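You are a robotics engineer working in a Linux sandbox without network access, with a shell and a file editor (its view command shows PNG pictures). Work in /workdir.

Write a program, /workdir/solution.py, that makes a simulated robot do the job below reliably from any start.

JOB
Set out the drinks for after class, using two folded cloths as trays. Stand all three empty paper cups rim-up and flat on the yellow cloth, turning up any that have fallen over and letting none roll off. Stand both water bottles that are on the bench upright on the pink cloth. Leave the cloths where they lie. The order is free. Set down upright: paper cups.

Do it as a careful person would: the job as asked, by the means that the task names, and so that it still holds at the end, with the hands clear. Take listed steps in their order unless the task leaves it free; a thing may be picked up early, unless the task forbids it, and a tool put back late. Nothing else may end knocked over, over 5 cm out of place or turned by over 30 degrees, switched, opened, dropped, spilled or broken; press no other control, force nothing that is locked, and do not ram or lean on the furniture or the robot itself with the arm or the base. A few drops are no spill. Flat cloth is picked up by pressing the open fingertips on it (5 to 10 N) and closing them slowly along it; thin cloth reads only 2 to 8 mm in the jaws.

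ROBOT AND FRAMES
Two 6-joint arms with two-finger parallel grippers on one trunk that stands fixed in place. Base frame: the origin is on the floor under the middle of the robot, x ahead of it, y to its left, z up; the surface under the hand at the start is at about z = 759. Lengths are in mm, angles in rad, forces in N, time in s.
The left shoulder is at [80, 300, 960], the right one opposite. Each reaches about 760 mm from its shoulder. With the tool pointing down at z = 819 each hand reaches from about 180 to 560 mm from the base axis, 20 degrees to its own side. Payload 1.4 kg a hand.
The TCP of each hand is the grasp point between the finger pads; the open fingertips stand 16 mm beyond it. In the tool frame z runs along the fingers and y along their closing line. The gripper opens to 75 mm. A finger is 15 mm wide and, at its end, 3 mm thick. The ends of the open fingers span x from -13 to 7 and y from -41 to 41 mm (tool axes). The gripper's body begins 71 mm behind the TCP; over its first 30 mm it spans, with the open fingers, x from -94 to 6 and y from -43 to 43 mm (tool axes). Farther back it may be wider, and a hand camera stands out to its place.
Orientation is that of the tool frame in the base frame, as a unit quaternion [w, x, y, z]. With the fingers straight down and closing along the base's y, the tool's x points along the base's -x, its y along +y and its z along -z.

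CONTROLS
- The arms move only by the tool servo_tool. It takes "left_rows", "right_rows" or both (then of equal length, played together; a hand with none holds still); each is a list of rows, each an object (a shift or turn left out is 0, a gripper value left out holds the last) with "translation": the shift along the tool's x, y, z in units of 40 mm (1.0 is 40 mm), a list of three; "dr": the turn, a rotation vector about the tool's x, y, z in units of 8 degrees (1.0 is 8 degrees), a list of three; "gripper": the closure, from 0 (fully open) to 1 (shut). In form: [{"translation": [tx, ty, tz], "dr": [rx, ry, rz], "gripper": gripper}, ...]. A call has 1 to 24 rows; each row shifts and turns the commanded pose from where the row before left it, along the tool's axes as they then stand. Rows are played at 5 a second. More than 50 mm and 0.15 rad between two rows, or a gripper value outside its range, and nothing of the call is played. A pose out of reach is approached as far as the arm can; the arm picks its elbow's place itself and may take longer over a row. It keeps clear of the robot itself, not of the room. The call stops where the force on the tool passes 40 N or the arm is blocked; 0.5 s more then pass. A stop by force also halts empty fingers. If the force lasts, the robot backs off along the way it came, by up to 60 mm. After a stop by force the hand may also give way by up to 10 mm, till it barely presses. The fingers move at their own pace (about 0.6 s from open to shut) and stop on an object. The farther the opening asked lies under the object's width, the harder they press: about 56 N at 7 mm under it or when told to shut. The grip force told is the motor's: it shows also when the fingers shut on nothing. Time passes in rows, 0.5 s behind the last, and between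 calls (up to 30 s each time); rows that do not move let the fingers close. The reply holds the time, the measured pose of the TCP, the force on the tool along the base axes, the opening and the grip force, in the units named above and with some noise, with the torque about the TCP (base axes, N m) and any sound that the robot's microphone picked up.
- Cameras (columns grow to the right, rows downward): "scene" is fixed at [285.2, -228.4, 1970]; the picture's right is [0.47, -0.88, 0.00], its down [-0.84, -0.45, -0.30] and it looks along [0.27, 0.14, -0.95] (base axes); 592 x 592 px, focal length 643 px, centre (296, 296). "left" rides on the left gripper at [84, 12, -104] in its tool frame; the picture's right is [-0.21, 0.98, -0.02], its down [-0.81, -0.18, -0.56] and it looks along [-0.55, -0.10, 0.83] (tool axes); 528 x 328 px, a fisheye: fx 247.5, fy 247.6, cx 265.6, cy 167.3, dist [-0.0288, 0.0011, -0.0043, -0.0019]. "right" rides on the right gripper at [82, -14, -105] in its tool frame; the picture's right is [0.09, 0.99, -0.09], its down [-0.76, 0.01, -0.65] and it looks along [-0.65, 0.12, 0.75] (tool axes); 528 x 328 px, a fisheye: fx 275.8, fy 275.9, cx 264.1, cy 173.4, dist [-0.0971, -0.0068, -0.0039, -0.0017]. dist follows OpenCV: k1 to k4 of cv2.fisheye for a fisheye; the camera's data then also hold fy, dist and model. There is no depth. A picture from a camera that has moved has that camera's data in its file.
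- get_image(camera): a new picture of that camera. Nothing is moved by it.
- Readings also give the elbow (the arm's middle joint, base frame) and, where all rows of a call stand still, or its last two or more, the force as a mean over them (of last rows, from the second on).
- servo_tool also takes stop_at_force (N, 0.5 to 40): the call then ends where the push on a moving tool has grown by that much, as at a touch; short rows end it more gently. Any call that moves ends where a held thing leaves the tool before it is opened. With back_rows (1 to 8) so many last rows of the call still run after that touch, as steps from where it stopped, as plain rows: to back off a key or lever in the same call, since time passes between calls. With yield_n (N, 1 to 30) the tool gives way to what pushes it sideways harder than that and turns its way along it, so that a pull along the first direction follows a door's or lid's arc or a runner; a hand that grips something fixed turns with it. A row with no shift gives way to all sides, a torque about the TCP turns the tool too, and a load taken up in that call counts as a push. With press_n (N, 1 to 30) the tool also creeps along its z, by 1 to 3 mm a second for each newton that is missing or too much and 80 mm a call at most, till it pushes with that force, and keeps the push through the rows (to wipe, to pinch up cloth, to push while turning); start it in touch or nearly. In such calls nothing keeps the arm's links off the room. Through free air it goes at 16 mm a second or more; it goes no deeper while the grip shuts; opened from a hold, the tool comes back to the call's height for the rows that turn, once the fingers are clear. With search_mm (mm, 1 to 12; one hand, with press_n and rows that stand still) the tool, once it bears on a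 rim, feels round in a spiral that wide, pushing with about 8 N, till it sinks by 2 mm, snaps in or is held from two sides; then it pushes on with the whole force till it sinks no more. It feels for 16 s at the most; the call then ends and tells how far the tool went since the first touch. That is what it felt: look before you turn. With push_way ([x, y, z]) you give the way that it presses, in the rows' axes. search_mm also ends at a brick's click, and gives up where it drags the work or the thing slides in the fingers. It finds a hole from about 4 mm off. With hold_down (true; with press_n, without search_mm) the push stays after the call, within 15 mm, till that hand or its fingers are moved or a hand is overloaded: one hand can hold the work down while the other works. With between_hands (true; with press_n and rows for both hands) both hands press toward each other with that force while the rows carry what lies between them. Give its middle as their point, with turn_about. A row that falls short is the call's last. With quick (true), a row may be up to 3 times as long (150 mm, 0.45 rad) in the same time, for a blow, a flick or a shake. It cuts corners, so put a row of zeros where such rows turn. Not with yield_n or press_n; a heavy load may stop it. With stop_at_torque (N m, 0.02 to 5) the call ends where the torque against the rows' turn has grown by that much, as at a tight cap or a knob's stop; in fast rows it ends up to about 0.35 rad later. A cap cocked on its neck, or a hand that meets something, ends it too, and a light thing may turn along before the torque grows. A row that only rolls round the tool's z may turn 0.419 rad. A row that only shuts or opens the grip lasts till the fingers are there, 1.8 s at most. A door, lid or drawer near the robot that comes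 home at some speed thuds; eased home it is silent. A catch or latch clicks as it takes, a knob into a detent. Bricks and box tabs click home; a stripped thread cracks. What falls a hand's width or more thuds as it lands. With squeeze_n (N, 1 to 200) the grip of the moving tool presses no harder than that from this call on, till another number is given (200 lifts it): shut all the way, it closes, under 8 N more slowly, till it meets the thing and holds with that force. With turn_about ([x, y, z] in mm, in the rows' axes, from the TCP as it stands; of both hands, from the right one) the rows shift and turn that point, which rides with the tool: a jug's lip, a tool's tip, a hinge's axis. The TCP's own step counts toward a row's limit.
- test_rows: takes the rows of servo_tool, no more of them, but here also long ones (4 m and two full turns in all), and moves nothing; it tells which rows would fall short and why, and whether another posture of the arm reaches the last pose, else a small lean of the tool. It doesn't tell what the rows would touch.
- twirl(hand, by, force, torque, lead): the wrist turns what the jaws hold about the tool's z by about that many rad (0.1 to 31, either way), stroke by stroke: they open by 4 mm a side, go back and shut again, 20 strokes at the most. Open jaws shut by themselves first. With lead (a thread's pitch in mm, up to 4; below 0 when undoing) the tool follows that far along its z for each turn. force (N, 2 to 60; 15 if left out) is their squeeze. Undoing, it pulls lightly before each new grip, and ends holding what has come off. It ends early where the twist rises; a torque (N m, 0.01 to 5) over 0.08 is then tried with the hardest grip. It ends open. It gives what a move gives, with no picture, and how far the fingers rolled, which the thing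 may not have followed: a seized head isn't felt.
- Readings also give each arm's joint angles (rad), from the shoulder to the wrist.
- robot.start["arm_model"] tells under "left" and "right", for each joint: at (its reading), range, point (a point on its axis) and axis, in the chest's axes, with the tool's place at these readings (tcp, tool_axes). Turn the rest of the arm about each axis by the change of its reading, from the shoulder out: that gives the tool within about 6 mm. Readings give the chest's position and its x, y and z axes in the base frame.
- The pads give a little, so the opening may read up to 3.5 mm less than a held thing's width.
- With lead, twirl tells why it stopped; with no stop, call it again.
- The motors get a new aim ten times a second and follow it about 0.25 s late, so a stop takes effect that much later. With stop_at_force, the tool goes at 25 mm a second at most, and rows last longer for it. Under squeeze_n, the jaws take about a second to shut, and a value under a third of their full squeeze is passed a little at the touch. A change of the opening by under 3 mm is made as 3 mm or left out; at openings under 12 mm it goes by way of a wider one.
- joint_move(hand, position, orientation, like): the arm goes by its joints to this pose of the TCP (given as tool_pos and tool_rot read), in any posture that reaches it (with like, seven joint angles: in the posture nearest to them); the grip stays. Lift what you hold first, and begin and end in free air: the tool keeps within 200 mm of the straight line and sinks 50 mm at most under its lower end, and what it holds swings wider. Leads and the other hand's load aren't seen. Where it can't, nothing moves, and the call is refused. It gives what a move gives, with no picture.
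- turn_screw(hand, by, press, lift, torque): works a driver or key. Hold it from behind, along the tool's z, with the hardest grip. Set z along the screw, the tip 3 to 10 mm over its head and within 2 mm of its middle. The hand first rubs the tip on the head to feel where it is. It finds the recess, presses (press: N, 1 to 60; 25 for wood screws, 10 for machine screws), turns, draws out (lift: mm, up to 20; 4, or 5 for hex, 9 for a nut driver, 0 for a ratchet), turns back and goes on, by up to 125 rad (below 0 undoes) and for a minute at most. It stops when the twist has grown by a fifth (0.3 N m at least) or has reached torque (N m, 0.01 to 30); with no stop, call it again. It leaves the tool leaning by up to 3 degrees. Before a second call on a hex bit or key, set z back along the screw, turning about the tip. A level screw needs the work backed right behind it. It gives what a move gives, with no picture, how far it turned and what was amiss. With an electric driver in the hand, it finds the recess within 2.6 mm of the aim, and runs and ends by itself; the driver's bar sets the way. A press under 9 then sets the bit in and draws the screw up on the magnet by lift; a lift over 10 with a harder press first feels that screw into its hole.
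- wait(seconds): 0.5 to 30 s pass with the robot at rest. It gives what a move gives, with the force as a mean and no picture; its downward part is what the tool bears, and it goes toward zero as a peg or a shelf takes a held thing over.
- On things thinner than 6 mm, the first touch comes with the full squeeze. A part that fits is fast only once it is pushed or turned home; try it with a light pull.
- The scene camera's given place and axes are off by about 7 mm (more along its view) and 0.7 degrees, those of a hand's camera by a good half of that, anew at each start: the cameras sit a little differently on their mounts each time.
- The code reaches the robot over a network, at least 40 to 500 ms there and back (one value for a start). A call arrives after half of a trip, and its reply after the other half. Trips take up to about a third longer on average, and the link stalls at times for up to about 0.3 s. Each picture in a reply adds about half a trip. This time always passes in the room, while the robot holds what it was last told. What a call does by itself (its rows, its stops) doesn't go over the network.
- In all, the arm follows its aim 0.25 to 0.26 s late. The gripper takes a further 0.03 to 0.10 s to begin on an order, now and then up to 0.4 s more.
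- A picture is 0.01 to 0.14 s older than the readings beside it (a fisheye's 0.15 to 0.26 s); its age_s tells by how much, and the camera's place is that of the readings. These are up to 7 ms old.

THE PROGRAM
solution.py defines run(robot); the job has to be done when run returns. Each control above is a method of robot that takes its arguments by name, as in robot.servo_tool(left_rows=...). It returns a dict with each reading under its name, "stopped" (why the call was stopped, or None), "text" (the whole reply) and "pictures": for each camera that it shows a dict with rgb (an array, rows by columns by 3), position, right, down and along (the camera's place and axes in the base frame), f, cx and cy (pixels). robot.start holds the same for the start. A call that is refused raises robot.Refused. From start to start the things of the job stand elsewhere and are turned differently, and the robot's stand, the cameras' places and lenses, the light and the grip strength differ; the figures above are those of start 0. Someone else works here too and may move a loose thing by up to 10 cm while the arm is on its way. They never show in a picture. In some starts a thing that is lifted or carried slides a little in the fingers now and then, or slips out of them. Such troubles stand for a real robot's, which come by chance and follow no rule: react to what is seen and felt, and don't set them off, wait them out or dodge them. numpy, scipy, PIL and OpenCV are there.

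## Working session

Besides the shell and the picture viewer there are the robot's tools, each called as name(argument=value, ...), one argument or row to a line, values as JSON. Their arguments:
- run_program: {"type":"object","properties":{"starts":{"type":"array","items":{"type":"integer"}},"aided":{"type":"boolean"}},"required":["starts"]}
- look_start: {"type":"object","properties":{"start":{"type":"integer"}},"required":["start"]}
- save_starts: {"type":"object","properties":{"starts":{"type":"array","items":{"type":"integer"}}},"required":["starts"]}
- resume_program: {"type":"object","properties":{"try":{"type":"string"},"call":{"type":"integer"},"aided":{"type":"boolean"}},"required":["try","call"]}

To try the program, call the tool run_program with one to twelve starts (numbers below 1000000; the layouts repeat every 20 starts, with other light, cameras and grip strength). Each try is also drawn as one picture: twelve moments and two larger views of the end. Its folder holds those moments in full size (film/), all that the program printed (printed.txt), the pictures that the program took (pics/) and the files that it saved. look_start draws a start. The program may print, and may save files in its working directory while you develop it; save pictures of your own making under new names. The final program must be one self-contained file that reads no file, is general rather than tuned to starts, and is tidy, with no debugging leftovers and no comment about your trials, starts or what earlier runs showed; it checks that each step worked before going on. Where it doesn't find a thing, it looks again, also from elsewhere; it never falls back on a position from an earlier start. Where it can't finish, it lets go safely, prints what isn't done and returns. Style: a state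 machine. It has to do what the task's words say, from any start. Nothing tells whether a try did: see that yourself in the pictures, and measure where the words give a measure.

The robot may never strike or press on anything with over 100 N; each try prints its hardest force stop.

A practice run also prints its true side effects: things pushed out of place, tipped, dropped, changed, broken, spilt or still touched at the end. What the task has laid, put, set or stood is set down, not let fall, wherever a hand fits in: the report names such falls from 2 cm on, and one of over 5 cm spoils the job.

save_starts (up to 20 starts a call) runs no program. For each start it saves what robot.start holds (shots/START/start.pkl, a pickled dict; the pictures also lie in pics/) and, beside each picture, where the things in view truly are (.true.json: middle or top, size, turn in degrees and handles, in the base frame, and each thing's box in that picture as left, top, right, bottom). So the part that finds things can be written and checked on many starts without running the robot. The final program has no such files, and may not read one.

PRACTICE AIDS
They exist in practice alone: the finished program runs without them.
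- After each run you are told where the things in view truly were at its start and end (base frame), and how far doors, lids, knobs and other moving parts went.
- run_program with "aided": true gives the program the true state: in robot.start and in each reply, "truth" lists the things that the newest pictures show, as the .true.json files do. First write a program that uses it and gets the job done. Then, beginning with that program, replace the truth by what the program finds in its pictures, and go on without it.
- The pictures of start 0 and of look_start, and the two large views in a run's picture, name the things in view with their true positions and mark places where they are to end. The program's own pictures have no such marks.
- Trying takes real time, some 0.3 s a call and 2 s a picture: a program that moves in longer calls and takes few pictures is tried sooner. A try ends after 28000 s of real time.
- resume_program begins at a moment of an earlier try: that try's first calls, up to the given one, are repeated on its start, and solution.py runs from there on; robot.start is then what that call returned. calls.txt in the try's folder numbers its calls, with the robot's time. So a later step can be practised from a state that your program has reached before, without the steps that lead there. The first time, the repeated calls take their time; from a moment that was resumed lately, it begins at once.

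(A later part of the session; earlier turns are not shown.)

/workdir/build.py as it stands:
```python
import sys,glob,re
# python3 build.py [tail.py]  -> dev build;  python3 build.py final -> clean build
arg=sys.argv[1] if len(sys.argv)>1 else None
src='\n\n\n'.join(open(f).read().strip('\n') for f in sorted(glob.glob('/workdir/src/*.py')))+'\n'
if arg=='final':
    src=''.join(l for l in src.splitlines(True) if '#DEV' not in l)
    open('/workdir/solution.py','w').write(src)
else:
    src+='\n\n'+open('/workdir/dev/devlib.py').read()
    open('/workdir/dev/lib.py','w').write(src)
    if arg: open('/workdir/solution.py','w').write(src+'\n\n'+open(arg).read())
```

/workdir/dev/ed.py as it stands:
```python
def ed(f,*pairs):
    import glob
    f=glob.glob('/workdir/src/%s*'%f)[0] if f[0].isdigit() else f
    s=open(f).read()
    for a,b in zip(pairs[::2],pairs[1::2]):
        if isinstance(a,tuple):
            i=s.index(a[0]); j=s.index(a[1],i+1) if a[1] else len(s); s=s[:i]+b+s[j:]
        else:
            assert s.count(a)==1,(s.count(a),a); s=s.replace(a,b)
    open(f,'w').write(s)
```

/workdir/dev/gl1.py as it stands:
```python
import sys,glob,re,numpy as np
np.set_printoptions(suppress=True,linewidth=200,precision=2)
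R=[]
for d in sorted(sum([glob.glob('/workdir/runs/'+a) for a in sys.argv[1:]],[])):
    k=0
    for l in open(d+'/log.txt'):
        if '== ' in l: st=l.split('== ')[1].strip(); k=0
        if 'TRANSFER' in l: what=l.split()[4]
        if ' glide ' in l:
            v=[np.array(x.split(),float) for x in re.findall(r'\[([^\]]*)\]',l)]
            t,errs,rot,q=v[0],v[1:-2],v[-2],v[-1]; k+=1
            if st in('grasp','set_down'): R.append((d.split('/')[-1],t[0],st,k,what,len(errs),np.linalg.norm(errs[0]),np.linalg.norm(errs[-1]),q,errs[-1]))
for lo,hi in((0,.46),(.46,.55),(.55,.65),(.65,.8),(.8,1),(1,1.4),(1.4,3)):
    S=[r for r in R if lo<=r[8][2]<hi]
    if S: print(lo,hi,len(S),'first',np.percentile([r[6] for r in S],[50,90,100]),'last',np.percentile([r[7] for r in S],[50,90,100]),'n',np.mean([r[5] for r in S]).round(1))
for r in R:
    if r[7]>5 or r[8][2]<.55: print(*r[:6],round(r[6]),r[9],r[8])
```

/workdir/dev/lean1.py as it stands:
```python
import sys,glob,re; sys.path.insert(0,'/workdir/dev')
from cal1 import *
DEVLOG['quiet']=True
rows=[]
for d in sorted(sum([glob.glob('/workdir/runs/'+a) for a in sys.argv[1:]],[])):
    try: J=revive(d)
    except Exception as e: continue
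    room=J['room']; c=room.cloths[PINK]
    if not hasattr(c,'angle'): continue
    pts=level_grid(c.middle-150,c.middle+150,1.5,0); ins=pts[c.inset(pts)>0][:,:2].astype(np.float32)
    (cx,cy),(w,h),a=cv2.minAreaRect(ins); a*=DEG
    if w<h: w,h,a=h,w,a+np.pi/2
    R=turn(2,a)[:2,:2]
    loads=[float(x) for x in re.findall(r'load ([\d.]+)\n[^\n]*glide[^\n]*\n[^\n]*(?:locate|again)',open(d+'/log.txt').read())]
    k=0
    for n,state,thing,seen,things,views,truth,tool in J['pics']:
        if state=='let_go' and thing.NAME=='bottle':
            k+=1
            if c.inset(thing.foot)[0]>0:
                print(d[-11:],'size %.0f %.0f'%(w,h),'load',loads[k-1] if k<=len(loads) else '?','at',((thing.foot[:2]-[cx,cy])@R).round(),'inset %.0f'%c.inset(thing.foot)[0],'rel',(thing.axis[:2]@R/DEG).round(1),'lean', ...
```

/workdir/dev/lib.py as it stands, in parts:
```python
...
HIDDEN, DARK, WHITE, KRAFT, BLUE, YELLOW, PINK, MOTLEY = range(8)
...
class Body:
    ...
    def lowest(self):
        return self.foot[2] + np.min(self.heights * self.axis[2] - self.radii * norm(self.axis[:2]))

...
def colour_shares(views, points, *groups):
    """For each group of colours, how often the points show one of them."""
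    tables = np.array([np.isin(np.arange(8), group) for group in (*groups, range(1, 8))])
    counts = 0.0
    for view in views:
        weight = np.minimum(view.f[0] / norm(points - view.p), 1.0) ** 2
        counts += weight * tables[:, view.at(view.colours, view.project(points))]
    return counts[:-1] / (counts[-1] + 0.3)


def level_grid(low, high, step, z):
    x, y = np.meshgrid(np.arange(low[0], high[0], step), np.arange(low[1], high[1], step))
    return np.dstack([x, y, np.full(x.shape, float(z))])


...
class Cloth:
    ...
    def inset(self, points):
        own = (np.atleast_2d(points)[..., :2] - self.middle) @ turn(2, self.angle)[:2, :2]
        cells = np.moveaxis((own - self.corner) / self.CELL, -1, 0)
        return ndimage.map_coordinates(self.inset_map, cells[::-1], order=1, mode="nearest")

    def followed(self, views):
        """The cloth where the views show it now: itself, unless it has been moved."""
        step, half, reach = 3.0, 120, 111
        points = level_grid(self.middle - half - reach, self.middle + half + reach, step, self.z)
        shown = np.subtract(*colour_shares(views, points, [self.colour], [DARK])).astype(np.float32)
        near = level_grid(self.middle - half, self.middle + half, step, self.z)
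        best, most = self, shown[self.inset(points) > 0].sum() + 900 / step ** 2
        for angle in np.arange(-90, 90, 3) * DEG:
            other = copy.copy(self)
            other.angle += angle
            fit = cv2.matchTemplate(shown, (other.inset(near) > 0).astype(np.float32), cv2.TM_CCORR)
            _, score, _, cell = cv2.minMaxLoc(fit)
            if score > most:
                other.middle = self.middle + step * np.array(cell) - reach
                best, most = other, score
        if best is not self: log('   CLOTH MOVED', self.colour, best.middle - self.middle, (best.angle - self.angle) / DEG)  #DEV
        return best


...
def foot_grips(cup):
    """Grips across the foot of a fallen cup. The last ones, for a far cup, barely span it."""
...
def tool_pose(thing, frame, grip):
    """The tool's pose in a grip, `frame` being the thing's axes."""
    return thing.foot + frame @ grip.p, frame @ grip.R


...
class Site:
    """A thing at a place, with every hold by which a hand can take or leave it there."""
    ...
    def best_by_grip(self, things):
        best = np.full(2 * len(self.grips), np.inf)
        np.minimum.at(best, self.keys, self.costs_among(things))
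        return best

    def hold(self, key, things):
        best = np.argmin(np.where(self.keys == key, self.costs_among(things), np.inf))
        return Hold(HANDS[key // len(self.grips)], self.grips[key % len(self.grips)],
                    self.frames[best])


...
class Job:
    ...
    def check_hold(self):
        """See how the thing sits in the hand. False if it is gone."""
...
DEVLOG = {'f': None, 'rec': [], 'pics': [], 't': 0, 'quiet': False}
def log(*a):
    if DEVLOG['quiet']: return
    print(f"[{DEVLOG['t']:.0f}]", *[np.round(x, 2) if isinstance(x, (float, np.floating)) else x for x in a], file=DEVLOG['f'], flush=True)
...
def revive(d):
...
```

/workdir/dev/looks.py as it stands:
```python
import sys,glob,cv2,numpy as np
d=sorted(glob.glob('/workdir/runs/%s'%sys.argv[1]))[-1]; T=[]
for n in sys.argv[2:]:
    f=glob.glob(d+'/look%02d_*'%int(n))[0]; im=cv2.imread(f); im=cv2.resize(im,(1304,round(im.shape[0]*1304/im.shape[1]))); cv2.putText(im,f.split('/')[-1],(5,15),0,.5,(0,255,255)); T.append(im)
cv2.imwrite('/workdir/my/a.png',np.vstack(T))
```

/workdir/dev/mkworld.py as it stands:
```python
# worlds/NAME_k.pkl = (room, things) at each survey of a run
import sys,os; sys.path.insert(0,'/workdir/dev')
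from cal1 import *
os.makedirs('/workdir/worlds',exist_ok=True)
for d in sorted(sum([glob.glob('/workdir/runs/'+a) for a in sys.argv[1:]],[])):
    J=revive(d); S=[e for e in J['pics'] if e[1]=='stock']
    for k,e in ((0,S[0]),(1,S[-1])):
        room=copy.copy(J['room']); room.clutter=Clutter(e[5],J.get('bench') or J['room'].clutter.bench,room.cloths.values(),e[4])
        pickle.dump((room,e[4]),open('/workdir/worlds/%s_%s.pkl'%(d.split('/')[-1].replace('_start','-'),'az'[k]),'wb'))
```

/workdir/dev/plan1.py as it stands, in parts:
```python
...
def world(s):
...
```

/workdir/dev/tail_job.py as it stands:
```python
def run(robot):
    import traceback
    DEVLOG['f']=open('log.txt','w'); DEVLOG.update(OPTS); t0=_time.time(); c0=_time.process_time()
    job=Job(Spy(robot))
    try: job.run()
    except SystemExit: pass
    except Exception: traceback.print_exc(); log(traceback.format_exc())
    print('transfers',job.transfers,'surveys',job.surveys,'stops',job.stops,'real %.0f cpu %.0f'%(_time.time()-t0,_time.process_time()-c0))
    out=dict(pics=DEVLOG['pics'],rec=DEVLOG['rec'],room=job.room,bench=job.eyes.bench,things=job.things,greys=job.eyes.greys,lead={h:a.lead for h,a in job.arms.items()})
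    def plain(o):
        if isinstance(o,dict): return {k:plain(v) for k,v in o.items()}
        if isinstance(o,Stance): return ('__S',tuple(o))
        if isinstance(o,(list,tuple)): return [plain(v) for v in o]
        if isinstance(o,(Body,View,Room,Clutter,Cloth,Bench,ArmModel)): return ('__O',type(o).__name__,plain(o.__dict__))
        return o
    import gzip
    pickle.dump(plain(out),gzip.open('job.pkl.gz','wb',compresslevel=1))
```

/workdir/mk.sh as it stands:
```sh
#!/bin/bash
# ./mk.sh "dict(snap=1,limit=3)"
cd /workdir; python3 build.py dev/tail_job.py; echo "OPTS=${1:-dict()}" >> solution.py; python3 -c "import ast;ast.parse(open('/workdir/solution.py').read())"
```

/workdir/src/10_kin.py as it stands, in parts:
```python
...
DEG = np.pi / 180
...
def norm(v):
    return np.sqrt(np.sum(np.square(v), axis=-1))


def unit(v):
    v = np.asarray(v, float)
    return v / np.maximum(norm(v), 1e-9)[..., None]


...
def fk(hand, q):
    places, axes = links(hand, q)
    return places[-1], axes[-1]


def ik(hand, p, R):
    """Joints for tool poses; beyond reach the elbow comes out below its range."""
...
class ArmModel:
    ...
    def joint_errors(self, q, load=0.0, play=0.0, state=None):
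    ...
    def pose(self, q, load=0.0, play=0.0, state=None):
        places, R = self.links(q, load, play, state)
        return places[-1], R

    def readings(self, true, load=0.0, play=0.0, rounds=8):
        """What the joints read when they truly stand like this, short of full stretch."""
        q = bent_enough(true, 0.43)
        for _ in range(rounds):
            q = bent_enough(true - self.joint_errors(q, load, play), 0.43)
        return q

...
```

View /workdir/my/a.png

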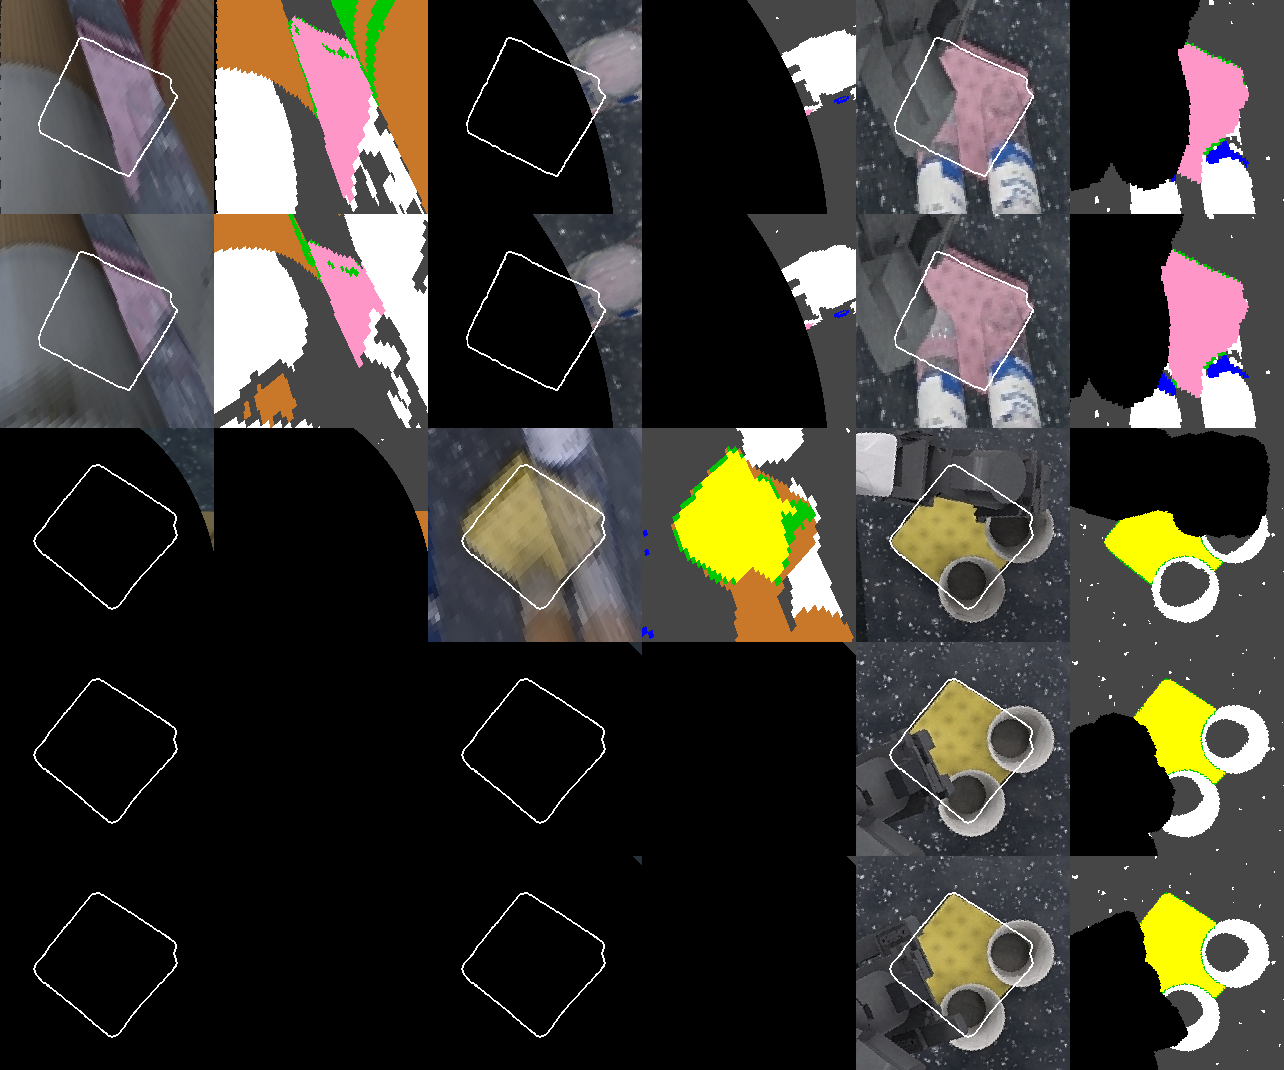

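```bash
cd /workdir && python3 - <<'E'
import sys; sys.path.insert(0,'dev')
from ed import ed
ed('60',('        step, half, reach = 3.0, 120, 111','        for angle in np.arange(-90'),'''        step, half, reach = 3.0, 120, 111
        views = [view for view in views if unit(view.p - np.r_[self.middle, self.z])[2] > 0.5]
        points = level_grid(self.middle - half - reach, self.middle + half + reach, step, self.z)
        cloth, bench = colour_shares(views, points, [self.colour], [DARK])
        if np.sum((cloth > 0.3) & (self.inset(points) < -14)) * step ** 2 < 1200:
            return self
        shown = (cloth - 0.4 * bench).astype(np.float32)
        near = level_grid(self.middle - half, self.middle + half, step, self.z)
        best, most = self, shown[self.inset(points) > 0].sum() + 700 / step ** 2
''')
ed('50','''    counts = 0.0
    for view in views:
        weight = np.minimum(view.f[0] / norm(points - view.p), 1.0) ** 2''','''    counts = np.zeros((len(tables), *points.shape[:-1]))
    for view in views:
        weight = np.minimum(view.f[0] / norm(points - view.p), 1.0) ** 2''')
E
python3 build.py; cat > dev/cloth2.py <<'E'
import sys,glob; sys.path.insert(0,'/workdir/dev')
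from cal1 import *
DEVLOG['quiet']=True; rs=np.random.RandomState(0)
for d in sorted(sum([glob.glob('/workdir/runs/'+a) for a in sys.argv[1:]],[])):
    J=revive(d); room=J['room']; fa=0; det=[]; err=[]
    for n,state,thing,seen,things,views,truth,tool in J['pics']:
        for c in room.cloths.values():
            fa+=c.followed(views) is not c
            if n%5==0 or n<0:
                o=copy.copy(c); o.middle=c.middle+50*unit(rs.normal(size=2)); o.angle=rs.normal()*.3
                f=o.followed(views); det.append(f is not o)
                if n<0: err.append((round(float(norm(f.middle-c.middle))),round(f.angle/DEG)))
    print(d[-8:],'false',fa,'found',sum(det),'/',len(det),err)
E
python3 dev/cloth2.py 015_start{19,2,8,18,17} 014_start{3,5,12}
```

```text
_start12 false 0 found 19 / 20 [(1, -1), (1, 1), (3, 1), (1, 0)]
4_start3 false 0 found 22 / 22 [(1, 1), (2, -1), (1, -1), (1, 0), (1, 1), (2, -1), (3, -1), (2, 0)]
4_start5 false 0 found 13 / 22 [(1, 0), (1, 0), (1, 1), (1, 1), (1, -1), (2, -1)]
_start17 false 0 found 15 / 18 [(2, 0), (2, -1), (50, -2), (1, 1)]
_start18 false 0 found 19 / 22 [(1, 1), (2, -1), (3, 0), (1, 1)]
_start19 false 0 found 17 / 20 [(0, -1), (1, 1), (1, -2), (1, -1), (2, 1), (1, 1)]
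5_start2 false 0 found 27 / 28 [(1, 1), (1, 0), (3, 0), (2, 0), (3, -1), (2, 0), (2, -1), (1, 0), (2, -1), (1, -1)]
5_start8 false 0 found 20 / 20 [(2, 0), (2, 1), (3, 1), (1, 0)]
```

```bash
cd /workdir && cat dev/plan1.py; ls worlds | tr '\n' ' '
```

```text
import sys; sys.path.insert(0,'/workdir/dev')
from cal1 import *
def world(s):
    if '-' in str(s):
        room,things=pickle.load(open('/workdir/worlds/%s.pkl'%s,'rb')); room.clutter.z=room.z; return room,things
    s=int(s)
    d=[x for x in runs() if x.endswith('start%d'%s)][0]
    M,B,C,K,things=pickle.load(open(d+'/world.pkl','rb')); room=Room(M,B.z,C)
    for c in C.values():
        if not hasattr(c,'angle'): c.middle=c.middle[:2]; c.angle=0.; c.corner=c.corner-c.middle
    room.clutter=K; K.z=B.z; return room,things
if __name__=='__main__':
  for s in sys.argv[1:]:
    room,things=world(s); t0=time.time(); out=[]
    for k in range(12):
        left=[x for x in things if not stands_on(x,room.cloths[x.CLOTH])]
        if not left: break
        t=next_transfer(room,things,0)
        if k==0: c0=DEVLOG['cost']; t1=time.time()-t0
        if t is None: out.append('STUCK %s'%[(x.middle.round(),x.axis.round(2)) for x in left]); break
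        out.append('%s%s:%s.%s>%s'%(t.thing.NAME[0],'L' if t.thing.tilt>.5 else '',t.pick.hand[0],t.pick.grip.name+('%.1f'%t.pick.grip.cost if t.pick.grip.name=='foot' else ''),'goal' if t.goal.lowest()>room.z+5 else '(%d,%d%s)'%(*t.goal.middle[:2],'L' if t.goal.tilt>1 else '')))
        things=[t.goal if x is t.thing else x for x in things]
    print(s,'%.1f %.1fs %.1fs'%(c0,t1,time.time()-t0),' '.join(out),flush=True)
014-10_a.pkl 014-10_z.pkl 014-11_a.pkl 014-11_z.pkl 014-12_a.pkl 014-12_z.pkl 014-14_a.pkl 014-14_z.pkl 014-15_a.pkl 014-15_z.pkl 014-2_a.pkl 014-2_z.pkl 014-3_a.pkl 014-3_z.pkl 014-4_a.pkl 014-4_z.pkl 014-5_a.pkl 014-5_z.pkl 014-6_a.pkl 014-6_z.pkl 014-7_a.pkl 014-7_z.pkl 014-8_a.pkl 014-8_z.pkl way11.pkl 
```

```bash
cd /workdir && python3 dev/mkworld.py 015_start{0,1,9,13,16,17,18,19} >/dev/null; python3 - <<'E'
import sys; sys.path.insert(0,'dev')
from ed import ed
ed('dev/plan1.py','''        things=[t.goal if''','''        el=[room.models[h.hand].readings(ik(h.hand,*tool_pose(x,h.frame,h.grip)))[2] for x,h in((t.thing,t.pick),(t.goal,t.place))]
        if min(el)<.75: out[-1]+='[%.2f,%.2f]'%tuple(el)
        if t.goal.HEAVY and t.goal.lowest()>room.z+5: out[-1]+='%d'%room.cloths[PINK].inset(t.goal.foot)[0]
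        things=[t.goal if''')
E
(python3 dev/plan1.py 015-{0,1,9,13,16,17,18,19}_a 014-{14,15}_a > my/p1.txt 2>&1 &  python3 dev/plan1.py 014-{2,3,4,5,6,7,8,10,11,12}_a > my/p2.txt 2>&1; wait); cat my/p1.txt my/p2.txt
```

```text
015-0_a 10.1 11.8s 43.6s b:l.cap>goal52 c:l.rim>goal b:r.cap>(320,60) b:l.cap>goal52 cL:r.foot0.5>(410,-165L) cL:r.rim>goal c:r.rim>goal
015-1_a 7.5 2.5s 5.7s cL:l.rim>goal c:l.rim>goal cL:l.rim>goal b:r.cap>goal52 b:l.cap>goal52
015-9_a 13.5 11.8s 33.3s cL:l.rim>goal c:l.rim>goal b:r.cap>goal52 cL:r.foot2.4>(515,-59L) cL:l.rim>goal b:l.cap>goal52
015-13_a 8.5 2.2s 8.3s b:l.cap>goal51 b:r.cap>(560,-90) b:l.cap>goal52 cL:l.rim>goal c:l.rim>goal c:l.rim>goal
015-16_a 10.0 10.0s 38.6s c:r.rim>goal cL:l.rim>goal b:r.cap>(425,75) b:l.cap>goal52 b:l.cap>goal52 cL:r.foot0.5>(590,-210L) cL:r.rim>goal
015-17_a 7.5 2.4s 5.2s c:l.rim>goal cL:l.rim>goal cL:l.rim>goal b:l.cap>goal53 b:r.cap>(545,30) b:l.cap>goal52
015-18_a 18.4 8.9s 43.5s b:l.cap>goal51 cL:l.foot2.4>(425,150L) cL:l.rim>goal b:r.cap>goal51 c:r.rim>(545,30) c:l.rim>goal cL:r.foot0.5>(500,-165L) cL:l.rim>goal
015-19_a 9.5 2.4s 10.0s b:l.cap>goal52 b:r.cap>(485,75) b:l.cap>goal51 cL:l.rim>goal c:r.rim>goal cL:r.rim>goal
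014-14_a 8.2 2.3s 6.7s c:l.rim>goal b:l.cap>goal52 b:r.cap>(350,-60) b:l.cap>goal52 c:r.rim>goal c:r.rim>goal
014-15_a 10.3 10.5s 42.7s cL:l.rim>goal b:r.cap>(500,0) b:l.cap>goal51 c:r.rim>goal b:l.cap>goal51 cL:r.foot0.5>(500,120L) cL:l.rim>goal
014-2_a 11.3 10.6s 44.4s c:l.rim>goal b:l.cap>goal51 cL:l.foot0.5>(380,180L) cL:l.rim>goal b:r.cap>goal50 cL:r.foot0.5>(605,60L) cL:l.rim>goal
014-3_a 10.8 12.1s 43.1s b:l.cap>goal52 b:r.cap>(560,-75) b:l.cap>goal52 cL:l.foot0.5>(590,150L) cL:r.rim>goal c:r.rim>goal cL:r.rim>goal
014-4_a 11.1 11.2s 39.2s cL:l.rim>goal b:l.cap>goal52 b:r.cap>(560,45) b:l.cap>goal52 cL:r.foot0.5>(455,-225L) cL:r.rim>goal c:r.rim>goal
014-5_a 9.8 9.9s 47.9s b:r.cap>(470,0) b:l.cap>goal51 c:r.rim>goal b:l.cap>goal52 c:r.rim>goal cL:l.foot0.5>(395,75L) cL:r.rim>goal
014-6_a 8.2 2.3s 6.3s cL:l.rim>goal b:r.cap>goal50 b:l.cap>goal51 c:l.rim>goal c:l.rim>goal
014-7_a 9.5 2.3s 9.1s b:l.cap>goal52 b:r.cap>(500,60) b:l.cap>goal52 c:r.rim>goal c:r.rim>goal cL:r.rim>goal
014-8_a 12.8 10.7s 41.8s cL:l.rim>goal b:r.cap>(530,105) b:l.cap>goal52 c:r.rim>goal b:l.cap>goal51 cL:r.foot0.5>(530,-180L) cL:l.rim>goal
014-10_a 9.0 2.2s 4.8s cL:r.rim>goal cL:l.rim>goal c:l.rim>goal b:l.cap>goal53 b:r.cap>(590,90) b:l.cap>goal51
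014-11_a 9.0 2.1s 6.4s cL:l.rim>goal b:r.cap>goal52 c:l.rim>goal cL:r.rim>(590,30) c:l.rim>goal b:l.cap>goal52
014-12_a 12.0 8.9s 41.0s c:l.rim>goal b:l.cap>goal52 b:r.cap>(545,-15) b:l.cap>goal51 cL:l.foot0.5>(560,0L) cL:r.rim>goal cL:r.foot0.5>(560,-119L) cL:l.rim>goal
```

```bash
cd /workdir && awk -F'[][]' '$2>=500 && $2<=575' runs/015_start18/log.txt | grep -e TRANS -e glide -e closed -e down -e '==' | cut -c1-220; cat > dev/far2.py <<'E'
import sys; sys.path.insert(0,'/workdir/dev')
from plan1 import *
for s in sys.argv[1:]:
    room,things=world(s); t=max([x for x in things if x.tilt>1],key=lambda x:x.middle[0]); G=foot_grips(t); S=Site(t,G,room,False); c=S.best_by_grip([])
    print(s,t.middle,t.axis)
    for k in np.argsort(c)[:10]:
        if c[k]<np.inf:
            h=S.hold(k,[]); true=ik(h.hand,*tool_pose(t,h.frame,h.grip)); m=room.models[h.hand]
            print('  ',h.hand,h.grip.cost,'%.2f'%c[k],'pitch %.0f'%(np.arcsin(-(h.frame@h.grip.R)[2,2])/DEG),true,[m.readings(true,rounds=r)[2].round(2).item() for r in(1,2,3,8,9)])
    q=m.readings(true)
    for e in np.arange(.3,1.0,.08):
        qq=q+(e-q[2])*np.array([0,-.49,1,-.51,0,0]); print('     %.2f'%e,m.pose(qq)[0],fk(h.hand,qq)[0],(qq+m.joint_errors(qq))[2].round(2))
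E
python3 dev/far2.py 015-18_a 015-9_a
```

```text
[500] == plan
[500] TRANSFER cup left foot [816.65  89.3  801.62] [0.91 0.39 0.11] -> [560.    -0.   801.77] [ 0.5  -0.86  0.11] z in thing [0.74 0.   0.67] 2.4
[500] == reach
[518] == grasp
[524]    glide [-0.6  2.7 -2. ] [ 0.5 -0.3  0.6] rot [-0.1 -0.   0. ] q [-0.29  1.22  0.91 -0.14  0.08 -0.89]
[534]    glide [ -4.    1.4 -12.5] [ -5.1   1.  -14.9] [ -6.2   0.1 -15.8] [ -7.   -8.8 -11.2] [ -8.3  -4.9 -16.4] rot [ 0.9  1.4 -0.4] q [-0.31  1.59  0.25  0.17  0.09 -0.89]
[538] closed 51.7 [ -6.37  -6.41 -21.71]
[538] == lift
[545]    glide [ -6.2  -0.5 -23. ] [-10.5   2.5 -23. ] [ -5.6   2.1 -11.4] [-0.1  0.6  2.9] rot [0.3 0.2 0.1] q [-0.3   1.29  0.76 -0.05  0.08 -0.91]
[545] == carry
[553] == set_down
[560]    glide [ -9.9   4.4 -10.2] [-3.3  1.3 -6. ] [-0.6 -0.1 -3.2] rot [-0.1  0.5  0. ] q [-0.37  0.68  1.82 -0.18 -0.44  0.49]
[562]    glide [-2.   0.9 -1.2] rot [0.1 0.9 0.1] q [-0.38  0.7   1.82 -0.2  -0.43  0.49]
[562] down [-1.98  0.94 -1.15]
[562] == let_go
[566]    glide [-7.8  0.1 -9.9] rot [1.  1.9 0.1] q [-0.36  0.57  1.88 -0.07 -0.44  0.5 ]
[566] == withdraw
[574] == plan
[574] TRANSFER cup right rim [561.22   5.5  801.24] [ 0.46 -0.88  0.12] -> [528.   169.89 833.79] [0. 0. 1.] z in thing [-0.05 -0.9  -0.44] 0.3
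[574] == reach
015-18_a [816.65  89.3  801.62] [0.91 0.39 0.11]
   left 2.4 3.04 pitch 23 [-0.26  1.4   0.74 -0.15 -0.01 -0.97] [0.87, 0.87, 0.87, 0.87, 0.87]
   left 4 4.47 pitch 23 [-0.25  1.37  0.78 -0.17 -0.01 -0.97] [0.92, 0.92, 0.92, 0.92, 0.92]
   left 4 5.09 pitch 22 [-0.38  1.43  0.62 -0.05  0.44 -0.76] [0.76, 0.76, 0.76, 0.76, 0.76]
   left 4 5.13 pitch 21 [-0.18  1.49  0.61 -0.14 -0.3  -1.05] [0.75, 0.75, 0.75, 0.75, 0.75]
   left 2.4 5.16 pitch 25 [-0.2   1.55  0.41  0.06 -0.25 -1.  ] [0.55, 0.55, 0.55, 0.55, 0.55]
     0.30 [758.55  82.39 804.03] [765.48  65.83 834.59] 0.16
     0.38 [758.95  82.42 804.01] [764.48  66.05 834.7 ] 0.24
     0.46 [758.43  81.67 804.79] [762.67  66.44 834.85] 0.32
     0.54 [757.09  80.9  805.78] [760.07  67.02 835.05] 0.4
     0.62 [754.93  80.23 806.88] [756.67  67.76 835.29] 0.48
     0.70 [751.98  79.7  808.08] [752.47  68.68 835.58] 0.56
     0.78 [748.23  79.35 809.33] [747.5   69.77 835.92] 0.64
     0.86 [743.69  79.17 810.65] [741.75  71.03 836.31] 0.72
     0.94 [738.38  79.18 812.02] [735.23  72.46 836.74] 0.8
015-9_a [ 742.09 -115.02  791.65] [ 0.11 -0.98  0.13]
   right 2.4 3.10 pitch 35 [ 0.36  1.24  1.   -0.05  0.11 -1.53] [0.91, 0.9, 0.9, 0.9, 0.9]
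   right 2.4 3.12 pitch 34 [ 0.35  1.23  1.01 -0.04 -0.3   1.6 ] [0.91, 0.9, 0.9, 0.9, 0.9]
   right 2.4 3.14 pitch 33 [ 0.3   1.24  1.01 -0.05  0.33 -1.57] [0.91, 0.9, 0.9, 0.9, 0.9]
   right 2.4 3.25 pitch 36 [ 0.42  1.28  0.92 -0.   -0.11 -1.5 ] [0.82, 0.81, 0.81, 0.81, 0.81]
   right 2.4 3.28 pitch 32 [ 0.4   1.27  0.93  0.02 -0.52  1.64] [0.84, 0.83, 0.83, 0.83, 0.83]
   right 2.4 4.29 pitch 34 [ 0.25  1.32  0.78  0.19  0.55 -1.59] [0.65, 0.62, 0.61, 0.61, 0.61]
   right 4 4.53 pitch 35 [ 0.36  1.21  1.04 -0.07  0.11 -1.53] [0.96, 0.95, 0.95, 0.95, 0.95]
   right 4 4.54 pitch 34 [ 0.35  1.21  1.05 -0.05 -0.3   1.6 ] [0.96, 0.95, 0.95, 0.95, 0.95]
   right 4 4.56 pitch 33 [ 0.31  1.21  1.05 -0.07  0.33 -1.57] [0.96, 0.95, 0.95, 0.95, 0.95]
   right 4 4.56 pitch 36 [ 0.42  1.26  0.96 -0.02 -0.11 -1.5 ] [0.87, 0.86, 0.86, 0.86, 0.86]
     0.30 [743.79 -67.51 795.95] [744.03 -67.71 792.99] 0.47
     0.38 [741.38 -68.88 795.93] [743.08 -68.11 793.09] 0.55
     0.46 [737.86 -68.63 797.41] [741.38 -68.84 793.22] 0.63
     0.54 [733.53 -68.34 799.19] [738.93 -69.89 793.38] 0.71
     0.62 [729.44 -68.93 800.3 ] [735.73 -71.26 793.57] 0.77
     0.70 [725.62 -70.6  800.59] [731.78 -72.95 793.8 ] 0.83
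     0.78 [720.98 -72.62 800.94] [727.09 -74.96 794.07] 0.9
     0.86 [715.58 -74.98 801.34] [721.67 -77.27 794.37] 0.96
     0.94 [709.43 -77.66 801.79] [715.53 -79.9  794.71] 1.03
```

```bash
cd /workdir && cat > dev/rec1.py <<'E'
import sys,glob; sys.path.insert(0,'/workdir/dev')
from cal1 import *
J=revive('/workdir/runs/'+sys.argv[1]); a,b=map(float,sys.argv[2:4]); M=J['room'].models
for r in J['rec']:
    if a<=r[2]<=b:
        h=r[1]
        if r[0]=='servo': print('%.0f'%r[2],'aim',r[3],'q',r[4],'fk aim',fk(h,r[3])[0].round(),'fk q',fk(h,r[4])[0].round(),'true',M[h].pose(r[4])[0].round(),'F',r[7],'w',r[8])
        else: print('     goal',r[3],fk(h,r[3])[0].round(),M[h].pose(r[3])[0].round())
E
python3 dev/rec1.py 015_start18 515 546
```

```text
518 aim [-0.28  1.11  1.1  -0.21  0.08 -0.91] q [-0.28  1.09  1.1  -0.2   0.08 -0.9 ] fk aim [726.  86. 858.] fk q [726.  89. 864.] true [730.  94. 841.] F [-4.5  1.5  2. ] w 74.9
     goal [-0.28  1.09  1.11 -0.2   0.08 -0.89] [725.  89. 862.] [729.  94. 839.]
523 aim [-0.29  1.23  0.91 -0.13  0.08 -0.89] q [-0.29  1.21  0.93 -0.14  0.08 -0.89] fk aim [740.  74. 841.] fk q [740.  78. 847.] true [741.  86. 822.] F [-14.9   4.8   2. ] w 74.9
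     goal [-0.29  1.21  0.92 -0.14  0.08 -0.89] [742.  77. 850.] [743.  85. 825.]
524 aim [-0.29  1.23  0.9  -0.13  0.08 -0.89] q [-0.29  1.22  0.91 -0.14  0.08 -0.89] fk aim [741.  72. 843.] fk q [742.  74. 850.] true [743.  83. 825.] F [-8.2  3.1  1.5] w 74.9
     goal [-0.29  1.21  0.92 -0.14  0.08 -0.89] [741.  75. 849.] [742.  83. 824.]
529 aim [-0.31  1.67  0.36  0.26  0.09 -0.89] q [-0.31  1.56  0.3   0.14  0.09 -0.89] fk aim [715.  71. 700.] fk q [764.  56. 824.] true [755.  75. 793.] F [-1.8  0.8 13.9] w 74.5
     goal [-0.3   1.65  0.08  0.25  0.09 -0.89] [766.  57. 837.] [759.  75. 806.]
530 aim [-0.31  1.7   0.36  0.31  0.09 -0.89] q [-0.31  1.56  0.3   0.14  0.09 -0.89] fk aim [698.  76. 673.] fk q [763.  56. 821.] true [754.  74. 791.] F [-3.9  1.4 17. ] w 74.5
     goal [-0.31  1.65  0.08  0.25  0.09 -0.89] [765.  56. 837.] [758.  74. 806.]
531 aim [-0.31  1.72  0.36  0.37  0.09 -0.89] q [-0.31  1.58  0.28  0.16  0.09 -0.89] fk aim [680.  82. 648.] fk q [763.  55. 820.] true [753.  73. 790.] F [-1.5  0.8 18. ] w 74.1
     goal [-0.31  1.65  0.08  0.25  0.09 -0.89] [765.  56. 837.] [758.  74. 806.]
532 aim [-0.31  1.74  0.36  0.41  0.09 -0.88] q [-0.31  1.6   0.24  0.18  0.09 -0.89] fk aim [665.  88. 629.] fk q [762.  55. 816.] true [752.  64. 795.] F [-1.7  0.7 18.7] w 74.1
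     goal [-0.31  1.65  0.08  0.25  0.09 -0.89] [765.  56. 837.] [758.  74. 806.]
534 aim [-0.31  1.75  0.36  0.45  0.1  -0.88] q [-0.31  1.59  0.25  0.17  0.09 -0.89] fk aim [655.  92. 619.] fk q [762.  55. 815.] true [751.  68. 790.] F [-1.2  0.2 18.8] w 73.7
     goal [-0.31  1.65  0.08  0.25  0.09 -0.89] [765.  56. 837.] [758.  74. 806.]
538 aim [-0.31  1.75  0.36  0.45  0.1  -0.88] q [-0.31  1.61  0.26  0.13  0.08 -0.92] fk aim [655.  92. 619.] fk q [763.  51. 812.] true [753.  66. 784.] F [-0.1 -0.1 15.7] w 51.7
542 aim [-0.3   1.31  0.8  -0.04  0.08 -0.91] q [-0.31  1.32  0.79 -0.08  0.08 -0.92] fk aim [737.  65. 814.] fk q [742.  61. 820.] true [740.  72. 794.] F [16.1 -5.4 -3.7] w 52.1
     goal [-0.31  1.3   0.77 -0.06  0.08 -0.92] [747.  59. 844.] [746.  71. 817.]
543 aim [-0.3   1.29  0.77 -0.01  0.08 -0.91] q [-0.3   1.31  0.79 -0.03  0.08 -0.92] fk aim [741.  65. 833.] fk q [738.  63. 820.] true [736.  75. 794.] F [ 1.3 -0.2 -2.5] w 52.1
     goal [-0.3   1.29  0.77 -0.06  0.08 -0.92] [748.  61. 844.] [747.  73. 817.]
544 aim [-0.3   1.28  0.76 -0.05  0.08 -0.91] q [-0.3   1.3   0.78 -0.04  0.08 -0.92] fk aim [750.  63. 858.] fk q [743.  63. 832.] true [741.  75. 806.] F [-1.9 -0.3 -1.1] w 52.4
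     goal [-0.3   1.29  0.77 -0.06  0.08 -0.92] [748.  61. 844.] [747.  72. 817.]
545 aim [-0.3   1.27  0.75 -0.06  0.08 -0.91] q [-0.3   1.29  0.76 -0.05  0.08 -0.91] fk aim [754.  62. 868.] fk q [748.  62. 847.] true [747.  73. 820.] F [ 9.  -4.2 -4.6] w 52.4
     goal [-0.3   1.29  0.77 -0.06  0.08 -0.92] [748.  61. 844.] [747.  73. 817.]
```

```bash
cd /workdir && awk -F'[][]' '$2>=500 && $2<=520' runs/015_start18/log.txt | grep -A1 -e 'tilt 8' -e locate | cut -c1-220; python3 dev/looks.py 015_start18 38 39 40
```

```text
[500]    locate right 52 0.19 [ 0.04 -0.05 -0.06] [-0.   -0.02  0.02]
[500]    locate left 101 0.17 [0.03 0.1  0.02] [-0.02 -0.02 -0.02]
[500]    again cup [ 2.26 -2.93 -0.28] 0.32 tilt 83.37 low -0.11 share 0.94 0.94 like 0.92
[500]       vs truth [-1.09 -2.63  2.34] tilt 83 [732.0, 866.0] [820.0, 89.0, 799.0]
[500]       look 36
--
[513]    locate right 51 0.24 [ 0.08 -0.11 -0.13] [ 0.02  0.01 -0.  ]
[513]    locate left 95 0.15 [ 0.79 -0.6  -0.42] [ 0.13 -0.07  0.02]
[513]    again cup [ 3.14 -2.23 -1.05] 0.28 tilt 83.53 low -1.07 share 0.93 0.93 like 1.0
[513]       vs truth [-0.21 -1.94  1.57] tilt 83 [732.0, 866.0] [820.0, 89.0, 799.0]
[513]       look 37
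--
[518]    locate right 51 0.22 [ 0.04 -0.02  0.  ] [0. 0. 0.]
[518]    locate left 48 0.18 [0.92 0.28 0.55] [ 0.07 -0.08  0.04]
[518]    again cup [ 3.29 -2.13 -1.22] 0.47 tilt 83.17 low -0.83 share 0.9 0.9 like 1.0
[518]       vs truth [-0.06 -1.83  1.4 ] tilt 83 [732.0, 866.0] [820.0, 89.0, 799.0]
[518]       look 38
--
[518]    again cup [ 3.29 -2.13 -1.22] 0.47 tilt 83.17 low -0.83 share 0.9 0.9 like 1.0
[518]       vs truth [-0.06 -1.83  1.4 ] tilt 83 [732.0, 866.0] [820.0, 89.0, 799.0]
[518] == grasp
```

View /workdir/my/a.png

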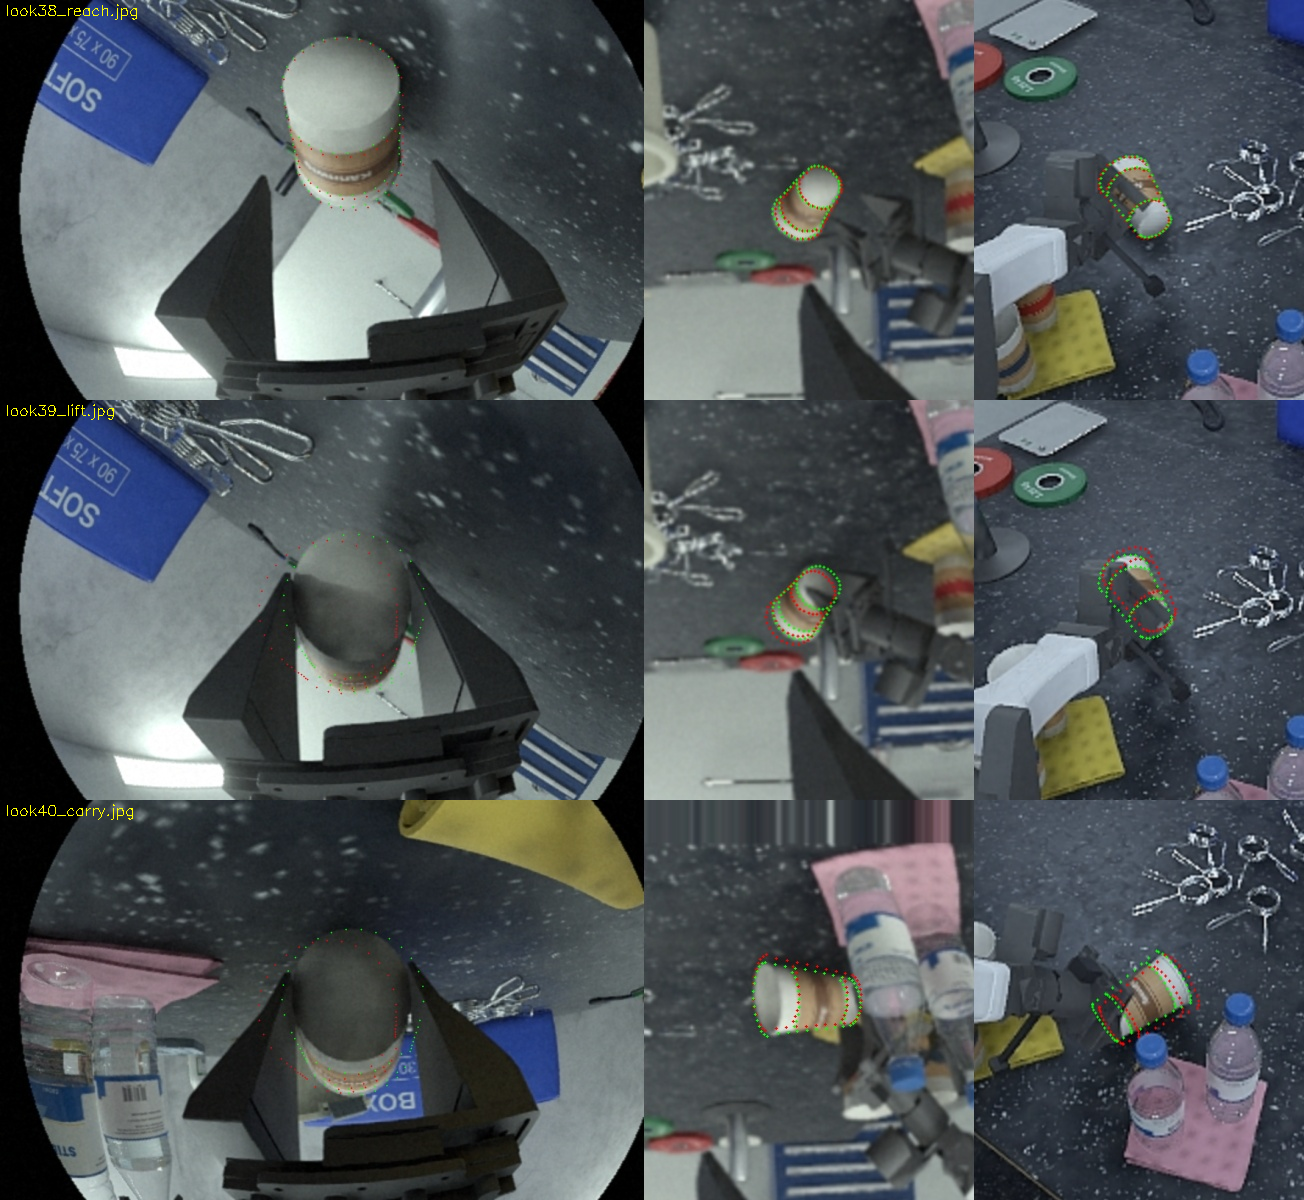

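```bash
cd /workdir && cat > dev/far3.py <<'E'
import sys; sys.path.insert(0,'/workdir/dev')
from plan1 import *
room,things=world('015-18_a'); t=max([x for x in things if x.tilt>1],key=lambda x:x.middle[0]); G=foot_grips(t); S=Site(t,G,room,False); c=S.best_by_grip([])
print([x.size for x in things])
for k in np.argsort(c)[:5]:
    h=S.hold(k,[]); p,R=tool_pose(t,h.frame,h.grip); print(p,h.grip.R[:,2],ik('left',p,R),ik('left',p+[3.3,-2.1,-1.2],R),room.models['left'].readings(ik('left',p+[3.3,-2.1,-1.2],R)))
E
python3 dev/far3.py; grep -c . runs/015_start18/log.txt; grep -e 'TRANSFER cup left foot' -A3 runs/015_start18/log.txt
```

```text
[array([215.04,  15.76]), array([214.75,  15.79]), array([120.22,  30.83,  44.67,   0.2 ,   0.79]), array([118.42,  31.29,  44.47,   0.19,   0.79]), array([118.96,  31.06,  44.91,   0.2 ,   0.8 ])]
[755.79  77.74 805.85] [0.74 0.   0.67] [-0.26  1.4   0.74 -0.15 -0.01 -0.97] [-0.26  1.43  0.67 -0.12 -0.01 -0.98] [-0.27  1.35  0.81 -0.28 -0.01 -1.  ]
[753.95  81.12 809.04] [0.74 0.   0.67] [-0.25  1.37  0.78 -0.17 -0.01 -0.97] [-0.25  1.4   0.72 -0.14 -0.01 -0.97] [-0.26  1.32  0.86 -0.3  -0.02 -1.  ]
[754.41  73.07 810.81] [0.54 0.   0.84] [-0.38  1.43  0.62 -0.05  0.44 -0.76] [-0.38  1.47  0.53 -0.01  0.44 -0.76] [-0.39  1.39  0.67 -0.16  0.44 -0.78]
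[754.64  85.54 807.04] [0.85 0.   0.53] [-0.18  1.49  0.61 -0.14 -0.3  -1.05] [-0.18  1.53  0.52 -0.09 -0.3  -1.06] [-0.2   1.45  0.66 -0.25 -0.31 -1.08]
[756.8   80.78 805.94] [0.85 0.   0.53] [-0.2   1.55  0.41  0.06 -0.25 -1.  ] [-0.2   1.64  0.24  0.14 -0.24 -1.  ] [-0.22  1.53  0.43 -0.04 -0.25 -1.02]
781
[500] TRANSFER cup left foot [816.65  89.3  801.62] [0.91 0.39 0.11] -> [560.    -0.   801.77] [ 0.5  -0.86  0.11] z in thing [0.74 0.   0.67] 2.4
[500] == reach
[500]    way 23 2 1191.61 [152.84  24.59] 24.59
[513]    locate right 51 0.24 [ 0.08 -0.11 -0.13] [ 0.02  0.01 -0.  ]
```

```bash
cd /workdir && python3 - <<'E'
import sys; sys.path.insert(0,'dev')
from ed import ed
ed('80','''            except (Stopped, self.robot.Refused) as reason:
                print("A move was stopped:", reason)
''','''            except (Stopped, self.robot.Refused, ValueError, cv2.error) as reason:
                print(f"The step '{state.__name__}' broke off:", reason)
                if not isinstance(reason, Stopped): log(__import__('traceback').format_exc())  #DEV
''',
'''        if self.held and self.check_hold():
            return self.carry if self.stops < self.MOST_STOPS else self.put_down
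''','''        if self.held and self.stops >= self.MOST_STOPS:
            return self.put_down
        if self.held and self.check_hold():
            return self.carry
''')
E
./mk.sh "dict(snap=0,limit=14,stock=1)"; rm -rf runs/01[0123]_*/pics runs/014_*/pics
```

```text
(no output)
```

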